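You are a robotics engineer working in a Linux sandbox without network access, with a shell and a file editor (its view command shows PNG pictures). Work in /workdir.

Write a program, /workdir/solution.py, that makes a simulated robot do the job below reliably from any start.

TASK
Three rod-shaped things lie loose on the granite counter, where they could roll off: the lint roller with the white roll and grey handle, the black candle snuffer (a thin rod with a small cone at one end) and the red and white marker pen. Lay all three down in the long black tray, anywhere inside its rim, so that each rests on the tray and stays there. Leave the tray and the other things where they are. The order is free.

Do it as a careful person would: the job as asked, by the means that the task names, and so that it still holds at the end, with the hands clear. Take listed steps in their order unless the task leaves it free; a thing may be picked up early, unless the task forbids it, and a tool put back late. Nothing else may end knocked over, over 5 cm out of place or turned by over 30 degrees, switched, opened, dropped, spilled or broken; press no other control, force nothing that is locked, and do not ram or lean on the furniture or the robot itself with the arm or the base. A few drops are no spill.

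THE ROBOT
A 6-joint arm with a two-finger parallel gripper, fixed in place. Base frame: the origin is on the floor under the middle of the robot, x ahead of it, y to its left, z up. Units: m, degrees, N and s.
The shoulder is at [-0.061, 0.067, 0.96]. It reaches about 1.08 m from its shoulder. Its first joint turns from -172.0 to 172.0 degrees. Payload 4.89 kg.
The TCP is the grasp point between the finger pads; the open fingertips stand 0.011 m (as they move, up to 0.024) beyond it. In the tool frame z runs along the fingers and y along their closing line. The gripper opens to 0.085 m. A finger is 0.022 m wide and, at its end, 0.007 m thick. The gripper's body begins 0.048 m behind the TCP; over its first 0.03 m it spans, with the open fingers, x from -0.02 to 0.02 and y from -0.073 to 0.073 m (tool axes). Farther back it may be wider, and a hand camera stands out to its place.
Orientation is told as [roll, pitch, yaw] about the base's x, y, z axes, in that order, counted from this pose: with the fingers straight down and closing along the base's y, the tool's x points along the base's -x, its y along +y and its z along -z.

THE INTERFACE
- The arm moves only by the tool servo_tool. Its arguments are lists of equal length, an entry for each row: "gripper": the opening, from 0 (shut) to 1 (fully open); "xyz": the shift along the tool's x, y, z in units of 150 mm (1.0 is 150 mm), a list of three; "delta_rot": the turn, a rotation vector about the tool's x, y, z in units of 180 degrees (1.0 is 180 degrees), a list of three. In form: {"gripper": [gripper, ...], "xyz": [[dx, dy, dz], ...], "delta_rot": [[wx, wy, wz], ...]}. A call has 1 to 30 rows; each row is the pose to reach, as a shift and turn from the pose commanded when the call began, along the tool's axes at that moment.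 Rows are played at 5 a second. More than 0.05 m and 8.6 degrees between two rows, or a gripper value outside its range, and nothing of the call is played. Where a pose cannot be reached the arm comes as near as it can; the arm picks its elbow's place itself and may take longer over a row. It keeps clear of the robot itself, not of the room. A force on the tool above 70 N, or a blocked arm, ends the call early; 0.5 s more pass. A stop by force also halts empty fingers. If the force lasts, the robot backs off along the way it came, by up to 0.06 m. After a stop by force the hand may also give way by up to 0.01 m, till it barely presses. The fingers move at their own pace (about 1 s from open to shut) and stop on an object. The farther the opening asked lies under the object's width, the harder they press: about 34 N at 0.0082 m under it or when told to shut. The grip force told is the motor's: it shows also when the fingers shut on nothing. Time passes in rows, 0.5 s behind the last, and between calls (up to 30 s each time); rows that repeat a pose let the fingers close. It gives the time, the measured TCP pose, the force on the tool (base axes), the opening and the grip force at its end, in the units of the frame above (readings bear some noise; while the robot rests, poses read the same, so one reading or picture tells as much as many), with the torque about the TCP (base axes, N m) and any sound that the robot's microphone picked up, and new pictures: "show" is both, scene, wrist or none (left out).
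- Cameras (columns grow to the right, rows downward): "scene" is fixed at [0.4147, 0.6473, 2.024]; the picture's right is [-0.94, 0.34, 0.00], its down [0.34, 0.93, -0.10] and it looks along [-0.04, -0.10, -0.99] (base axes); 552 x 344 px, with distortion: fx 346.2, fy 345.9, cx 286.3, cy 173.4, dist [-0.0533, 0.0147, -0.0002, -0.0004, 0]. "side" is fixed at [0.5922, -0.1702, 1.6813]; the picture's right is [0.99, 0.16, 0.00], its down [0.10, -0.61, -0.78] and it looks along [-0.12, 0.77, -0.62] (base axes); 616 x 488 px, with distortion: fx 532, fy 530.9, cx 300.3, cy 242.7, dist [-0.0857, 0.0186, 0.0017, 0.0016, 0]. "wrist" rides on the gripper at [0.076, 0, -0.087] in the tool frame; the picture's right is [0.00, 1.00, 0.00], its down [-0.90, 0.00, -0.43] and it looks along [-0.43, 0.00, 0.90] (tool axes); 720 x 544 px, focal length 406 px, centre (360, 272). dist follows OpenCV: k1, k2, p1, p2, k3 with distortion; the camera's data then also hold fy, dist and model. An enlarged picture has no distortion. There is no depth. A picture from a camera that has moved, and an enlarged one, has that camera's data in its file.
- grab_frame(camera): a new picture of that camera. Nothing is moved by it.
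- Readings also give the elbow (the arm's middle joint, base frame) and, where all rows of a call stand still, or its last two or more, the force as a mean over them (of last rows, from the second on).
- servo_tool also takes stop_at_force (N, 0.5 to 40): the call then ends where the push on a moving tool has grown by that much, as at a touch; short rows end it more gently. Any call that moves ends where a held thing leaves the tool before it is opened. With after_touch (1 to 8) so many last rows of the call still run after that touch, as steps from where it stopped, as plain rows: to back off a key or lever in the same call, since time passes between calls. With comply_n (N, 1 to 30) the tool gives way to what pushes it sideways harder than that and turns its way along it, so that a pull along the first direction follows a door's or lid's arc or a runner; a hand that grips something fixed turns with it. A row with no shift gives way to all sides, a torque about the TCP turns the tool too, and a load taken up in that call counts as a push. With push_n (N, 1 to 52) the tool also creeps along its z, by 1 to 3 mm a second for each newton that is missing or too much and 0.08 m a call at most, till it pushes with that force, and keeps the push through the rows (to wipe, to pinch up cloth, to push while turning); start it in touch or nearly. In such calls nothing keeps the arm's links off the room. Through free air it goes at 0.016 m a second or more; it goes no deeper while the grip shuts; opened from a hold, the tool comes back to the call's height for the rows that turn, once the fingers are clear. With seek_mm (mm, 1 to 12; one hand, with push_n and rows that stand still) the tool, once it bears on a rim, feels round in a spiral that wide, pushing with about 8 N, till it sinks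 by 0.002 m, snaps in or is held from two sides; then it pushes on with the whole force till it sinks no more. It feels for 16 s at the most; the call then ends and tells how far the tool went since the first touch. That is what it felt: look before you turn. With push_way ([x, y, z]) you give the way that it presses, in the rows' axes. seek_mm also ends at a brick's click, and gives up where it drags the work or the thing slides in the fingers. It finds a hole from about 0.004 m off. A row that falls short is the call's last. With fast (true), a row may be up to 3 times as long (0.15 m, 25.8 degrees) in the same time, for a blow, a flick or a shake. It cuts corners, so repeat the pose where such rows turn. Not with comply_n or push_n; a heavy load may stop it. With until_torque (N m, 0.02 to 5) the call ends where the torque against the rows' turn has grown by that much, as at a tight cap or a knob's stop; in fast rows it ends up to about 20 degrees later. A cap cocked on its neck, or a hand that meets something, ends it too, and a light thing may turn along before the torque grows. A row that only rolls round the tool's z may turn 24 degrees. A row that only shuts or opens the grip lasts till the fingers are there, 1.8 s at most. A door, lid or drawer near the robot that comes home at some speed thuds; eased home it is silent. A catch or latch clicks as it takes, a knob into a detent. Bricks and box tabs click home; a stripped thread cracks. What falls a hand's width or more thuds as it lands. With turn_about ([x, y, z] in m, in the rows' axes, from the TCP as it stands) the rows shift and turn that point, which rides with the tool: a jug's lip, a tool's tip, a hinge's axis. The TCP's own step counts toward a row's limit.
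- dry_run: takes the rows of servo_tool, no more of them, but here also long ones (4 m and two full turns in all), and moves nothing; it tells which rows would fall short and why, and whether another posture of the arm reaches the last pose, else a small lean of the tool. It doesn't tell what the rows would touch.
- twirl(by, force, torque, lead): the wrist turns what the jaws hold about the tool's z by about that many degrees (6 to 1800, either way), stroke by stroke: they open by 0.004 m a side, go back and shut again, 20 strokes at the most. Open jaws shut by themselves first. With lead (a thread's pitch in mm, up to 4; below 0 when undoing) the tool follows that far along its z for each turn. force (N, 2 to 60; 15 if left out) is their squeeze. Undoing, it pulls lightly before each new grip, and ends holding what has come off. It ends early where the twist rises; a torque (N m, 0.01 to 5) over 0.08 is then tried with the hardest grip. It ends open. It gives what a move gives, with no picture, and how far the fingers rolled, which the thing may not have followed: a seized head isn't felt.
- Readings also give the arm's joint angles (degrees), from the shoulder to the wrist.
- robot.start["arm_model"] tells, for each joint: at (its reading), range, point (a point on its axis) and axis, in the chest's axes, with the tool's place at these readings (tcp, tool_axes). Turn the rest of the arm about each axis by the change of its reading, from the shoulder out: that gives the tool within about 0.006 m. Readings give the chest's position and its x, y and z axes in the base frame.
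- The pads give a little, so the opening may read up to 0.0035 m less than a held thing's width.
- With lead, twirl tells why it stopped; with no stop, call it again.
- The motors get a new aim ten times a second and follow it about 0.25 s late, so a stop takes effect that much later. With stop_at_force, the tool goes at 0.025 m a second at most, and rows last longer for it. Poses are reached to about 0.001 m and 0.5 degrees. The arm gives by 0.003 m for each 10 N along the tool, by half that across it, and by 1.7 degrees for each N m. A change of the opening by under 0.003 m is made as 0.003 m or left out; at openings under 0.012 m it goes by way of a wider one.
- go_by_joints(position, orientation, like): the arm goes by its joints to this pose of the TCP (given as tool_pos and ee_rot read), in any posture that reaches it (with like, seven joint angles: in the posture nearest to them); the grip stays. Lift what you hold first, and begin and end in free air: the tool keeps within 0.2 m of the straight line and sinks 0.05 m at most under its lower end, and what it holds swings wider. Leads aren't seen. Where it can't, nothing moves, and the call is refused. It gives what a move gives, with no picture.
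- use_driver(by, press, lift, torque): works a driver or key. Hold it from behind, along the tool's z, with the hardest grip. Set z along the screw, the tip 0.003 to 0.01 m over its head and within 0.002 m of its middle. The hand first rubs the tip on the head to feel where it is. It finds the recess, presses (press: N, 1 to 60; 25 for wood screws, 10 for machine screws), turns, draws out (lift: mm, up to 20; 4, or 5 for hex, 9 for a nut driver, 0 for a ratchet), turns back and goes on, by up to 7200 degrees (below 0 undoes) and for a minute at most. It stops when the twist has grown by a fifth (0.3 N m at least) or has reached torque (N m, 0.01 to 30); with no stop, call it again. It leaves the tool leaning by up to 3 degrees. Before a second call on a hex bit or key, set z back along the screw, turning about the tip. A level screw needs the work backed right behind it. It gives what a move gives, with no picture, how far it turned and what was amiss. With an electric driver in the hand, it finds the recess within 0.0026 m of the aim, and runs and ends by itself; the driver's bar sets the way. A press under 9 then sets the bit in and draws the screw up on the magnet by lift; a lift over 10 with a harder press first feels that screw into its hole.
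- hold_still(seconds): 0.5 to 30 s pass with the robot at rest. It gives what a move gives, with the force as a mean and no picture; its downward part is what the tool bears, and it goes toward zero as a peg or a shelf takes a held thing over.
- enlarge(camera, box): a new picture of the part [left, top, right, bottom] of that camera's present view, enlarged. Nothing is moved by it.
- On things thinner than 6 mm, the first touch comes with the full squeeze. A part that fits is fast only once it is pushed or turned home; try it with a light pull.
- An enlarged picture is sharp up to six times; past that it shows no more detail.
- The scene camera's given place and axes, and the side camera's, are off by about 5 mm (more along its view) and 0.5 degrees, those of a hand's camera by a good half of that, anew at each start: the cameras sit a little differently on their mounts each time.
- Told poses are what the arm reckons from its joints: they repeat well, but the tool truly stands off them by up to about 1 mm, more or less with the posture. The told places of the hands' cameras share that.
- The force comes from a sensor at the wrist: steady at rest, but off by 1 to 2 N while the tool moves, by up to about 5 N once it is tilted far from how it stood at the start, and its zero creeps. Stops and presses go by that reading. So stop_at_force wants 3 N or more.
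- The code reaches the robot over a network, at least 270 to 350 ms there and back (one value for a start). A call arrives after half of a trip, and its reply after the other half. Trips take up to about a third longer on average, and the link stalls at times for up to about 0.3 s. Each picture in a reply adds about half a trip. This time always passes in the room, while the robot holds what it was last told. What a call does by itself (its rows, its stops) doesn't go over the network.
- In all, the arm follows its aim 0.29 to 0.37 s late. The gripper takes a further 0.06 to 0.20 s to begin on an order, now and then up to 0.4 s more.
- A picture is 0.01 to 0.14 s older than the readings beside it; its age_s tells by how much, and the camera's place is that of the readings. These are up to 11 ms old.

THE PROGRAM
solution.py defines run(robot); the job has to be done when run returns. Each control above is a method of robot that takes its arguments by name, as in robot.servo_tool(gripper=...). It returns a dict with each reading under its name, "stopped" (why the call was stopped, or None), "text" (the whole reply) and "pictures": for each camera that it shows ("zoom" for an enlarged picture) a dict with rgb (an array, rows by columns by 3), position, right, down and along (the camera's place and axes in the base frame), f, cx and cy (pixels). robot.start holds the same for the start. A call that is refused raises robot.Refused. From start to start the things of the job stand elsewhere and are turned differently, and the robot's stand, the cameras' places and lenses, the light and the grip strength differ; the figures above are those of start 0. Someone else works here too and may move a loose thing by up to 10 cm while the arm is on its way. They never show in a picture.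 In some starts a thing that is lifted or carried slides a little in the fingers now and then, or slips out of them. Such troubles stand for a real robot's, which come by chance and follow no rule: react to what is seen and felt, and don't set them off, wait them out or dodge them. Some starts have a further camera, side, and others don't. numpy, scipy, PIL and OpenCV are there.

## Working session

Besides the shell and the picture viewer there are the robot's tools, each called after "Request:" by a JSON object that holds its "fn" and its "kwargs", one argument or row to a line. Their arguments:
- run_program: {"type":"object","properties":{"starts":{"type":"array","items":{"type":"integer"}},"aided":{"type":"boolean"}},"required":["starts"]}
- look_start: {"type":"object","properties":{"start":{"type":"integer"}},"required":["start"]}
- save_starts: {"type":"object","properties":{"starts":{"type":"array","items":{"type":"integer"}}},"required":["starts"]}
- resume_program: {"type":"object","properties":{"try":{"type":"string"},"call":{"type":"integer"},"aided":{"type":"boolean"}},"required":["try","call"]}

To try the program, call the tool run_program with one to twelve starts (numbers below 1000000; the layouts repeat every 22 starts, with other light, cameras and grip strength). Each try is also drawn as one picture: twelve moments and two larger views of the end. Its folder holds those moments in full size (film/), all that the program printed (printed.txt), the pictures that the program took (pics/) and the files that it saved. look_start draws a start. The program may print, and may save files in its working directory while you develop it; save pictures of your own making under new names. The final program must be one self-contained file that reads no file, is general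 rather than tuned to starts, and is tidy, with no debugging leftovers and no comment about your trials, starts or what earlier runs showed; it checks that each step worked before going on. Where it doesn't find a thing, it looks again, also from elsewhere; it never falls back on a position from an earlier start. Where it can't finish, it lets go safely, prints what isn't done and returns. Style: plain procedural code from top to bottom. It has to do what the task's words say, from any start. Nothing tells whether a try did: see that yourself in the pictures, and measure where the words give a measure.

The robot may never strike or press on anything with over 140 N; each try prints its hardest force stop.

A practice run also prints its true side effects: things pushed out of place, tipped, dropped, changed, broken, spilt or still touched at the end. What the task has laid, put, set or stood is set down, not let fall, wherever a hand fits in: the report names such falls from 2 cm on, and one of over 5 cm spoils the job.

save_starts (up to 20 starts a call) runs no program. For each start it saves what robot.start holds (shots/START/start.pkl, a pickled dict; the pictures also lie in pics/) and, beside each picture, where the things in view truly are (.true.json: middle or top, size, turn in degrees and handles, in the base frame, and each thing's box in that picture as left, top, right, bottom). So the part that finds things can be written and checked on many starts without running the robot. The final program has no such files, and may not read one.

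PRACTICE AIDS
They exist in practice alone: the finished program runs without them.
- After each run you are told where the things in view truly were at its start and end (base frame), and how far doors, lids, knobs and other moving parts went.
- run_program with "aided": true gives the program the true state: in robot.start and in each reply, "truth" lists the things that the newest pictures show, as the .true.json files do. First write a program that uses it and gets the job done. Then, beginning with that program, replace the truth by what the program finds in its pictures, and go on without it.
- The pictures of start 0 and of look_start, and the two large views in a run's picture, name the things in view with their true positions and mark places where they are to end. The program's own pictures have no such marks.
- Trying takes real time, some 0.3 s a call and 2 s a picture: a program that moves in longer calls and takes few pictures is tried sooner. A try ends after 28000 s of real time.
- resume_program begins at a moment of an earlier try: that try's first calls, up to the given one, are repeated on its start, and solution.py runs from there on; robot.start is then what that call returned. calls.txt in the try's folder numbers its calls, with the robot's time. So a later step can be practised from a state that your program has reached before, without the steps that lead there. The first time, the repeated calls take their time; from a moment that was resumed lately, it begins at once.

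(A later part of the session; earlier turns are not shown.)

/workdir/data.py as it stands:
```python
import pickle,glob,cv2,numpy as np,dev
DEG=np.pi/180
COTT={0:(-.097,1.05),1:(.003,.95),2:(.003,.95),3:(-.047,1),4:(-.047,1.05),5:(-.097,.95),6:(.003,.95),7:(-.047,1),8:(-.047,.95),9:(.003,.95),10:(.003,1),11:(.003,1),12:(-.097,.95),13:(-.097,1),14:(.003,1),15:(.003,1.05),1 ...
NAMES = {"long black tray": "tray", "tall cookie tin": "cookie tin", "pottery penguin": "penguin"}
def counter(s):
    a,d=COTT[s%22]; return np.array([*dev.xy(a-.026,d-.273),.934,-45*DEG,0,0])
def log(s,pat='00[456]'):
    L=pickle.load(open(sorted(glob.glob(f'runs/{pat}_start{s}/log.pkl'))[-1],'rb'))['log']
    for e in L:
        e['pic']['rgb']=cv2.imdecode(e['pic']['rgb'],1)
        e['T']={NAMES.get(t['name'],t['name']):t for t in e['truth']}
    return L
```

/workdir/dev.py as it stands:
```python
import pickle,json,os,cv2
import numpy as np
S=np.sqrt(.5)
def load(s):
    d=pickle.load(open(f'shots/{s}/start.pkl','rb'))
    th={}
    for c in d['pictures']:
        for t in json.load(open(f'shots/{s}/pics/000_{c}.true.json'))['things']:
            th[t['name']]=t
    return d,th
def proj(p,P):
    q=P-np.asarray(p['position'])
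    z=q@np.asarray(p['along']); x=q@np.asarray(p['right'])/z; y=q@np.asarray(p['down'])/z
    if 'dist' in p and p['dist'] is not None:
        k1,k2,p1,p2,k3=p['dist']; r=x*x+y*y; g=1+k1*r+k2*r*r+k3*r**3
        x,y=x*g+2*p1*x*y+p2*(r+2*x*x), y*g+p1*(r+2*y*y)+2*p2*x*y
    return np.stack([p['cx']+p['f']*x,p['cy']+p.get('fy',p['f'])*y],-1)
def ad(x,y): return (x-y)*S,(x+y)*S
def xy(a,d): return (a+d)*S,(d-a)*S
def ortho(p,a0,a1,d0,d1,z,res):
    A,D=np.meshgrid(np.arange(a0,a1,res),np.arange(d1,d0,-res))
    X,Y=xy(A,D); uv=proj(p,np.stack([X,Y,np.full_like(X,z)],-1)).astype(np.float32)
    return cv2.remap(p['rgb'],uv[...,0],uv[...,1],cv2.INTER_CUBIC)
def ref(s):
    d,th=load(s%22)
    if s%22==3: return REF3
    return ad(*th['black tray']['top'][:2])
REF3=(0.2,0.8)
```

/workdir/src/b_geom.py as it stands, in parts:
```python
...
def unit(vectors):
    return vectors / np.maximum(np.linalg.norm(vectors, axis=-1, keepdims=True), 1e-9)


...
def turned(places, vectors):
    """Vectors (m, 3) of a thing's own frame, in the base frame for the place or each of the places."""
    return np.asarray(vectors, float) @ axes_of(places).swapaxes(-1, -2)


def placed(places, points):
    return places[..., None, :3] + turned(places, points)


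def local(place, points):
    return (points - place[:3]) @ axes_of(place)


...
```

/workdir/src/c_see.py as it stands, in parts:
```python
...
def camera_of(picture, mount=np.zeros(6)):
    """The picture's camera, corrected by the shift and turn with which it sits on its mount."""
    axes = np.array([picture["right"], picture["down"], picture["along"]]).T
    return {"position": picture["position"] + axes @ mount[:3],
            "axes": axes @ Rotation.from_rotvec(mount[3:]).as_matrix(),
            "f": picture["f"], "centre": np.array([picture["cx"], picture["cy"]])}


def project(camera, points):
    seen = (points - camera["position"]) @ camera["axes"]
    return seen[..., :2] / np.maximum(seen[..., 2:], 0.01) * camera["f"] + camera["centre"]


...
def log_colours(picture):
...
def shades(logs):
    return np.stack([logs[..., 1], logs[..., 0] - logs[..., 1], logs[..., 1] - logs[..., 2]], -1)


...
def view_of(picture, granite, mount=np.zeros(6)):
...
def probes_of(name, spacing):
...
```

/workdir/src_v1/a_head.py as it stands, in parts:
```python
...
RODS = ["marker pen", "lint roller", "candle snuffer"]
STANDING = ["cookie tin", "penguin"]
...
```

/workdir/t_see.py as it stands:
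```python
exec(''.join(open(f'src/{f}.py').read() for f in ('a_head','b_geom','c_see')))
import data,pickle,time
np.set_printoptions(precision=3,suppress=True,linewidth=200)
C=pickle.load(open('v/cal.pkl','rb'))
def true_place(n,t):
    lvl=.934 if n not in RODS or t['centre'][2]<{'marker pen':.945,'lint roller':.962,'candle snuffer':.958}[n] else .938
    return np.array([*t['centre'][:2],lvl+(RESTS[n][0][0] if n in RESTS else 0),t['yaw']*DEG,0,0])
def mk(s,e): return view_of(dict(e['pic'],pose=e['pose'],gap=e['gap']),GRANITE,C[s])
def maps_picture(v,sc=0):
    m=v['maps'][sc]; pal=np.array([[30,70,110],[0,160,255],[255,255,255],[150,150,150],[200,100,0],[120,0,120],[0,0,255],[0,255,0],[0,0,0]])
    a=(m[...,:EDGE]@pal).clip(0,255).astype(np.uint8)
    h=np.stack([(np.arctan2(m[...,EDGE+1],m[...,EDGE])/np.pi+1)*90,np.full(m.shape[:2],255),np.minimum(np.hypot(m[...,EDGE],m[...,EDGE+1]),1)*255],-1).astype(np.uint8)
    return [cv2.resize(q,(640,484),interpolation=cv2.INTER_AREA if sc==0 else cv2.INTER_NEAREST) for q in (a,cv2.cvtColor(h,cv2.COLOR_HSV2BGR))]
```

View /workdir/v/q1.png

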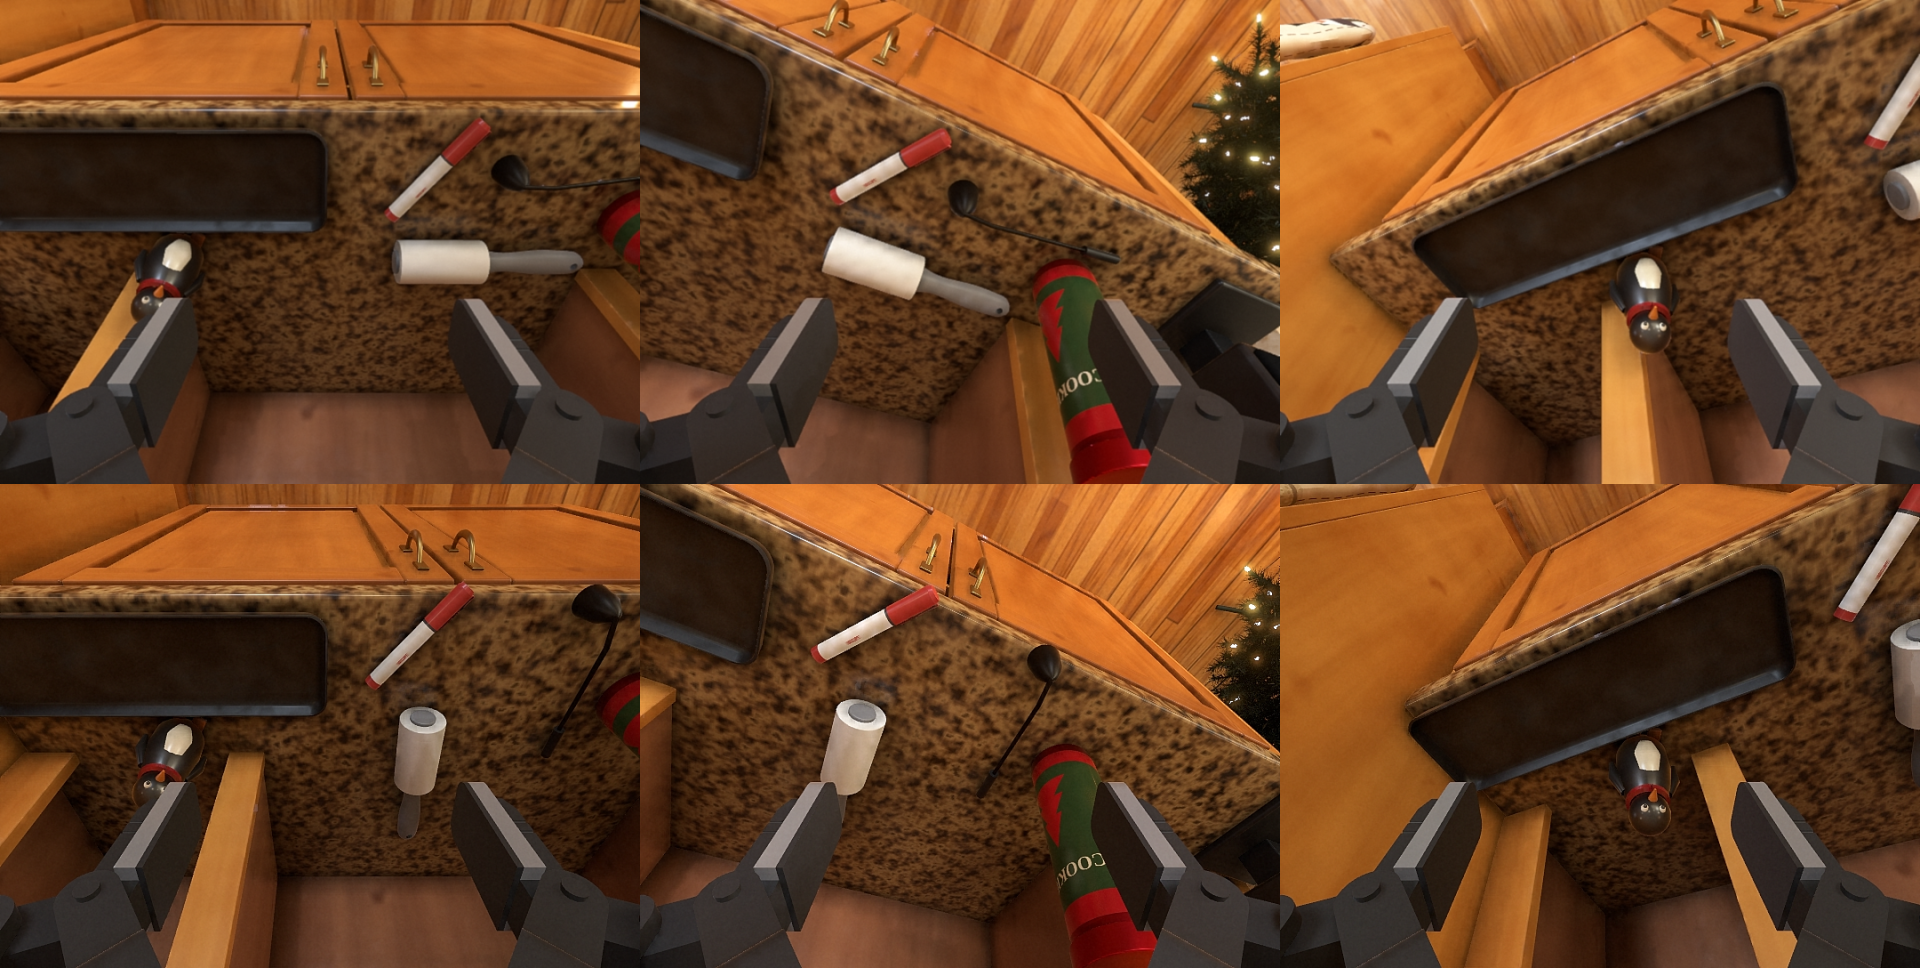

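```bash
cd /workdir && export OMP_NUM_THREADS=1 OPENBLAS_NUM_THREADS=1 && cat > q2.py <<'E'
exec(open('t_see.py').read())
import dev
ims=[]
for s in range(40):
    d,th=dev.load(s); p=d['pictures']['scene']; c=data.counter(s); cam=camera_of(p); sh=shades(log_colours(p))
    X,Y=np.meshgrid(np.arange(-.2,.2,.005),np.arange(.02,.18,.005)); uv=project(cam,placed(c,np.c_[X.ravel(),Y.ravel(),0*X.ravel()])).round().astype(int)
    ok=(uv[:,0]>0)&(uv[:,0]<sh.shape[1])&(uv[:,1]>0)&(uv[:,1]<sh.shape[0]); uv=uv[ok]
    g=np.median(sh[uv[:,1],uv[:,0]],0)
    X,Y=np.meshgrid(np.arange(-.2,.5,.005),np.arange(-.1,-.03,.005)); uv=project(cam,placed(c,np.c_[X.ravel(),Y.ravel(),0*X.ravel()])).round().astype(int)
    w=np.median(sh[uv[:,1],uv[:,0]],0)
    print(s,sh.shape,local(c,p['position']),round(p['f']),'granite',g,'floor-gr',w-g,'all',np.median(sh.reshape(-1,3),0)-g, 'hand',local(c,np.array(d['tool_pos'])))
    if s in (1,3,5,8,11,14,15,19,30): 
        ims+= [np.hstack([cv2.resize(p['rgb'][...,::-1],(640,400)),cv2.resize(maps_picture(view_of(p,GRANITE))[0],(640,400))])]
cv2.imwrite('v/q2.png',np.vstack([np.hstack([cv2.resize(i,(960,300)) for i in ims[k:k+2]]) for k in (0,2,4,6)]))
E
python q2.py
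```

```text
0 (344, 552, 3) [-0.041 -0.026  1.09 ] 346 granite [3.948 0.378 0.497] floor-gr [0.698 0.164 0.248] all [0.615 0.067 0.123] hand [-0.084 -0.351  0.33 ]
1 (344, 552, 3) [ 0.103 -0.233  1.014] 448 granite [4.045 0.385 0.525] floor-gr [0.697 0.165 0.307] all [0.342 0.09  0.153] hand [ 0.117 -0.185  0.272]
2 (344, 552, 3) [ 0.117 -0.202  1.066] 448 granite [3.951 0.407 0.53 ] floor-gr [0.658 0.18  0.326] all [0.443 0.115 0.199] hand [ 0.268 -0.271  0.303]
3 (344, 552, 3) [-0.272 -0.185  1.011] 448 granite [3.79  0.355 0.507] floor-gr [0.736 0.181 0.358] all [0.477 0.08  0.113] hand [ 0.175 -0.353  0.297]
4 (344, 552, 3) [ 0.006 -0.49   1.069] 448 granite [3.95  0.393 0.534] floor-gr [0.713 0.189 0.339] all [0.382 0.128 0.221] hand [-0.195 -0.497  0.312]
5 (344, 552, 3) [0.169 0.187 1.043] 336 granite [3.971 0.376 0.416] floor-gr [0.734 0.132 0.255] all [0.288 0.059 0.137] hand [-0.147 -0.287  0.294]
6 (344, 552, 3) [0.212 0.119 1.021] 325 granite [3.79  0.36  0.417] floor-gr [0.727 0.143 0.265] all [0.318 0.078 0.163] hand [ 0.221 -0.241  0.31 ]
7 (344, 552, 3) [ 0.19  -0.004  1.103] 280 granite [3.903 0.39  0.472] floor-gr [0.656 0.151 0.228] all [0.351 0.061 0.033] hand [-0.285 -0.361  0.239]
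8 (344, 552, 3) [0.267 0.118 1.046] 294 granite [4.055 0.392 0.458] floor-gr [0.665 0.133 0.234] all [0.267 0.073 0.111] hand [-0.146 -0.256  0.317]
9 (344, 552, 3) [-0.154 -0.158  1.012] 392 granite [3.87  0.395 0.541] floor-gr [0.677 0.189 0.33 ] all [0.401 0.079 0.082] hand [ 0.219 -0.179  0.263]
10 (344, 552, 3) [0.11  0.172 1.054] 448 granite [3.863 0.332 0.403] floor-gr [0.708 0.152 0.247] all [0.511 0.063 0.109] hand [-0.156 -0.289  0.3  ]
11 (344, 552, 3) [0.121 0.069 1.067] 448 granite [4.042 0.354 0.485] floor-gr [0.601 0.149 0.218] all [0.435 0.092 0.155] hand [-0.1   -0.255  0.228]
12 (344, 552, 3) [ 0.426 -0.044  0.987] 336 granite [3.826 0.408 0.548] floor-gr [0.692 0.156 0.252] all [0.447 0.064 0.127] hand [ 0.425 -0.242  0.27 ]
13 (344, 552, 3) [-0.06  -0.32   0.985] 448 granite [3.961 0.368 0.504] floor-gr [0.728 0.203 0.365] all [0.465 0.104 0.132] hand [ 0.258 -0.3    0.258]
14 (344, 552, 3) [0.402 0.025 1.002] 332 granite [3.721 0.395 0.5  ] floor-gr [0.735 0.138 0.227] all [0.482 0.046 0.09 ] hand [ 0.422 -0.349  0.229]
15 (344, 552, 3) [ 0.214 -0.016  1.119] 268 granite [3.957 0.411 0.517] floor-gr [0.619 0.147 0.231] all [0.382 0.051 0.03 ] hand [-0.306 -0.436  0.286]Traceback (most recent call last):
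  File "/workdir/q2.py", line 10, in <module>
    w=np.median(sh[uv[:,1],uv[:,0]],0)
                ~~^^^^^^^^^^^^^^^^^
IndexError: index 345 is out of bounds for axis 0 with size 344
```

View /workdir/v/q2.png

```text
The path /workdir/v/q2.png does not exist. Please provide a valid path.
```

```bash
cd /workdir && export OMP_NUM_THREADS=1 OPENBLAS_NUM_THREADS=1 && sed -i 's/    w=np.median(sh\[uv\[:,1\],uv\[:,0\]\],0)/    uv=np.clip(uv,0,[551,343]); w=np.median(sh[uv[:,1],uv[:,0]],0)/; s/(1,3,5,8,11,14,15,19,30)/(1,3,4,5,11,14,16,19)/' q2.py && python q2.py | tail -24
```

```text
16 (344, 552, 3) [ 0.184 -0.358  1.101] 418 granite [4.032 0.373 0.511] floor-gr [0.749 0.188 0.37 ] all [0.295 0.068 0.149] hand [-0.199 -0.5    0.333]
17 (344, 552, 3) [0.279 0.023 1.036] 327 granite [3.84  0.388 0.506] floor-gr [0.716 0.126 0.196] all [0.375 0.037 0.061] hand [-0.136 -0.157  0.244]
18 (344, 552, 3) [-0.01  -0.048  1.073] 365 granite [3.835 0.391 0.527] floor-gr [0.666 0.155 0.248] all [0.329 0.077 0.099] hand [-0.133 -0.283  0.24 ]
19 (344, 552, 3) [0.276 0.072 1.057] 332 granite [3.959 0.338 0.468] floor-gr [0.684 0.154 0.251] all [0.313 0.084 0.147] hand [ 0.308 -0.311  0.301]
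20 (344, 552, 3) [-0.017  0.014  1.062] 364 granite [3.756 0.385 0.495] floor-gr [0.677 0.161 0.241] all [0.389 0.101 0.128] hand [ 0.27  -0.164  0.232]
21 (344, 552, 3) [-0.142 -0.314  1.032] 448 granite [3.765 0.391 0.499] floor-gr [0.682 0.197 0.361] all [0.444 0.08  0.085] hand [ 0.333 -0.33   0.311]
22 (344, 552, 3) [0.232 0.103 1.091] 340 granite [3.908 0.331 0.418] floor-gr [0.703 0.155 0.246] all [0.296 0.103 0.125] hand [ 0.483 -0.347  0.265]
23 (344, 552, 3) [0.178 0.124 1.052] 314 granite [3.973 0.376 0.448] floor-gr [0.705 0.129 0.236] all [0.285 0.08  0.113] hand [ 0.056 -0.139  0.231]
24 (344, 552, 3) [ 0.415 -0.139  1.032] 333 granite [3.881 0.341 0.465] floor-gr [0.619 0.178 0.274] all [0.461 0.058 0.098] hand [-0.265 -0.314  0.263]
25 (344, 552, 3) [-0.118 -0.011  1.064] 317 granite [3.959 0.36  0.457] floor-gr [0.737 0.148 0.256] all [0.415 0.041 0.108] hand [-0.2   -0.356  0.285]
26 (344, 552, 3) [0.115 0.047 1.099] 288 granite [4.158 0.377 0.476] floor-gr [0.665 0.137 0.228] all [0.302 0.016 0.077] hand [-0.222 -0.406  0.271]
27 (344, 552, 3) [ 0.142 -0.112  1.046] 418 granite [3.951 0.383 0.529] floor-gr [0.674 0.162 0.267] all [0.472 0.08  0.148] hand [ 0.311 -0.245  0.283]
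28 (344, 552, 3) [0.154 0.088 1.121] 319 granite [3.976 0.379 0.432] floor-gr [0.694 0.152 0.267] all [0.299 0.048 0.128] hand [-0.263 -0.298  0.291]
29 (344, 552, 3) [-0.217  0.02   1.028] 378 granite [3.775 0.412 0.483] floor-gr [0.659 0.164 0.261] all [0.503 0.074 0.101] hand [-0.208 -0.336  0.229]
30 (344, 552, 3) [ 0.306 -0.019  1.039] 293 granite [3.933 0.374 0.492] floor-gr [0.642 0.142 0.228] all [0.326 0.056 0.096] hand [ 0.218 -0.225  0.32 ]
31 (344, 552, 3) [0.224 0.112 1.049] 321 granite [3.911 0.358 0.424] floor-gr [0.748 0.153 0.261] all [0.326 0.095 0.153] hand [-0.098 -0.219  0.316]
32 (344, 552, 3) [ 0.107 -0.217  1.038] 448 granite [3.971 0.435 0.541] floor-gr [0.678 0.166 0.315] all [0.439 0.096 0.171] hand [ 0.073 -0.256  0.334]
33 (344, 552, 3) [ 0.165 -0.029  1.027] 303 granite [3.828 0.409 0.532] floor-gr [0.569 0.146 0.207] all [0.532 0.071 0.114] hand [ 0.377 -0.346  0.299]
34 (344, 552, 3) [ 0.315 -0.114  1.033] 357 granite [3.709 0.442 0.563] floor-gr [0.694 0.182 0.292] all [0.465 0.062 0.111] hand [-0.079 -0.286  0.23 ]
35 (344, 552, 3) [-0.143  0.181  0.975] 395 granite [3.862 0.37  0.434] floor-gr [0.721 0.151 0.234] all [0.426 0.103 0.156] hand [-0.16  -0.264  0.233]
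36 (344, 552, 3) [0.321 0.117 1.003] 329 granite [3.893 0.362 0.438] floor-gr [0.777 0.141 0.237] all [0.486 0.06  0.147] hand [ 0.222 -0.283  0.289]
37 (344, 552, 3) [-0.219  0.013  1.035] 371 granite [3.74  0.46  0.553] floor-gr [0.695 0.157 0.248] all [0.346 0.084 0.102] hand [ 0.33  -0.309  0.229]
38 (344, 552, 3) [0.112 0.16  1.018] 448 granite [3.735 0.366 0.449] floor-gr [0.717 0.161 0.25 ] all [0.537 0.118 0.181] hand [ 0.076 -0.216  0.249]
39 (344, 552, 3) [-0.2   -0.215  0.998] 372 granite [3.864 0.401 0.566] floor-gr [0.661 0.177 0.309] all [0.399 0.049 0.019] hand [ 0.331 -0.285  0.313]
```

View /workdir/v/q2.png

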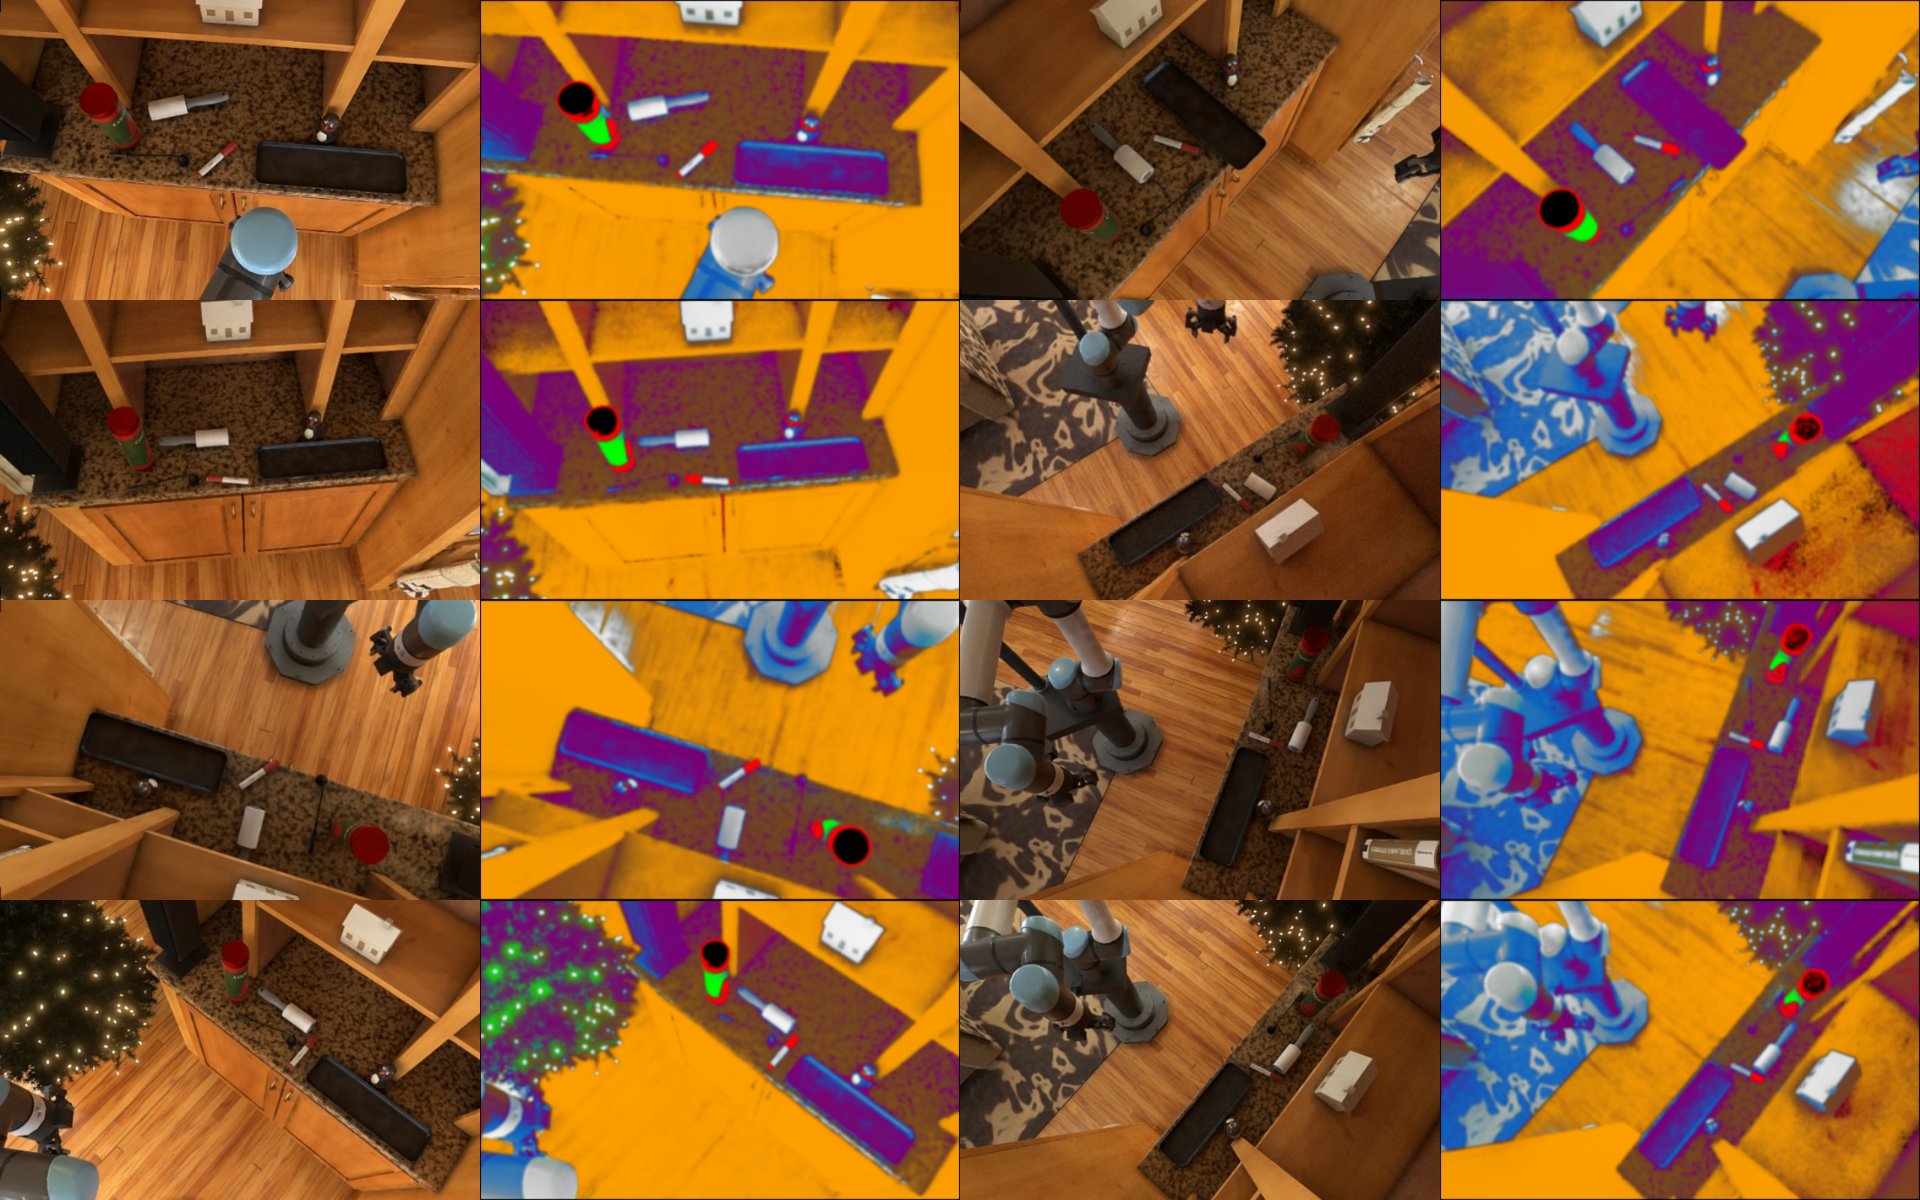

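```bash
cd /workdir && export OMP_NUM_THREADS=1 OPENBLAS_NUM_THREADS=1 && cat > q3.py <<'E'
exec(open('t_see.py').read())
import sys
def overlay(e,v,items,zoom=1.33):
    im=(255*(e['pic']['rgb'][...,::-1]/255)**.6).astype(np.uint8).copy()
    im=cv2.resize(im,None,fx=zoom,fy=zoom,interpolation=cv2.INTER_CUBIC)
    for name,place in items:
        pr=probes_of(name,.004); P=placed(place,pr[:,:3]); D=turned(place,pr[:,3:6])
        P=P+pr[:,6:7]*unit(np.cross(D,P-v['position']))
        for u,ch in zip((project(v,P)+.5)*zoom-.5,pr[:,7]):
            if abs(u).max()<3000: cv2.circle(im,tuple(np.round(u).astype(int).tolist()),1,(255,255,0) if ch==EDGE else (255,0,255),-1)
    return im
if __name__=='__main__':
  ims=[]
  for a in sys.argv[1:]:
    s,k=map(int,a.split(':')); L=data.log(s); e=L[k]; v=camera_of(e['pic'],C[s]); T={}
    for q in L[:k+1]: T.update(q['T'])
    ims.append(overlay(e,v,[('counter',data.counter(s))]+[(n,true_place(n,T[n])) for n in ['tray',*STANDING,*RODS] if n in T]))
  cv2.imwrite('v/a.png',np.vstack([np.hstack(ims[i:i+2]) for i in range(0,len(ims),2)]))
E
python q3.py 0:0 0:1 11:1 11:2
```

```text
(no output)
```

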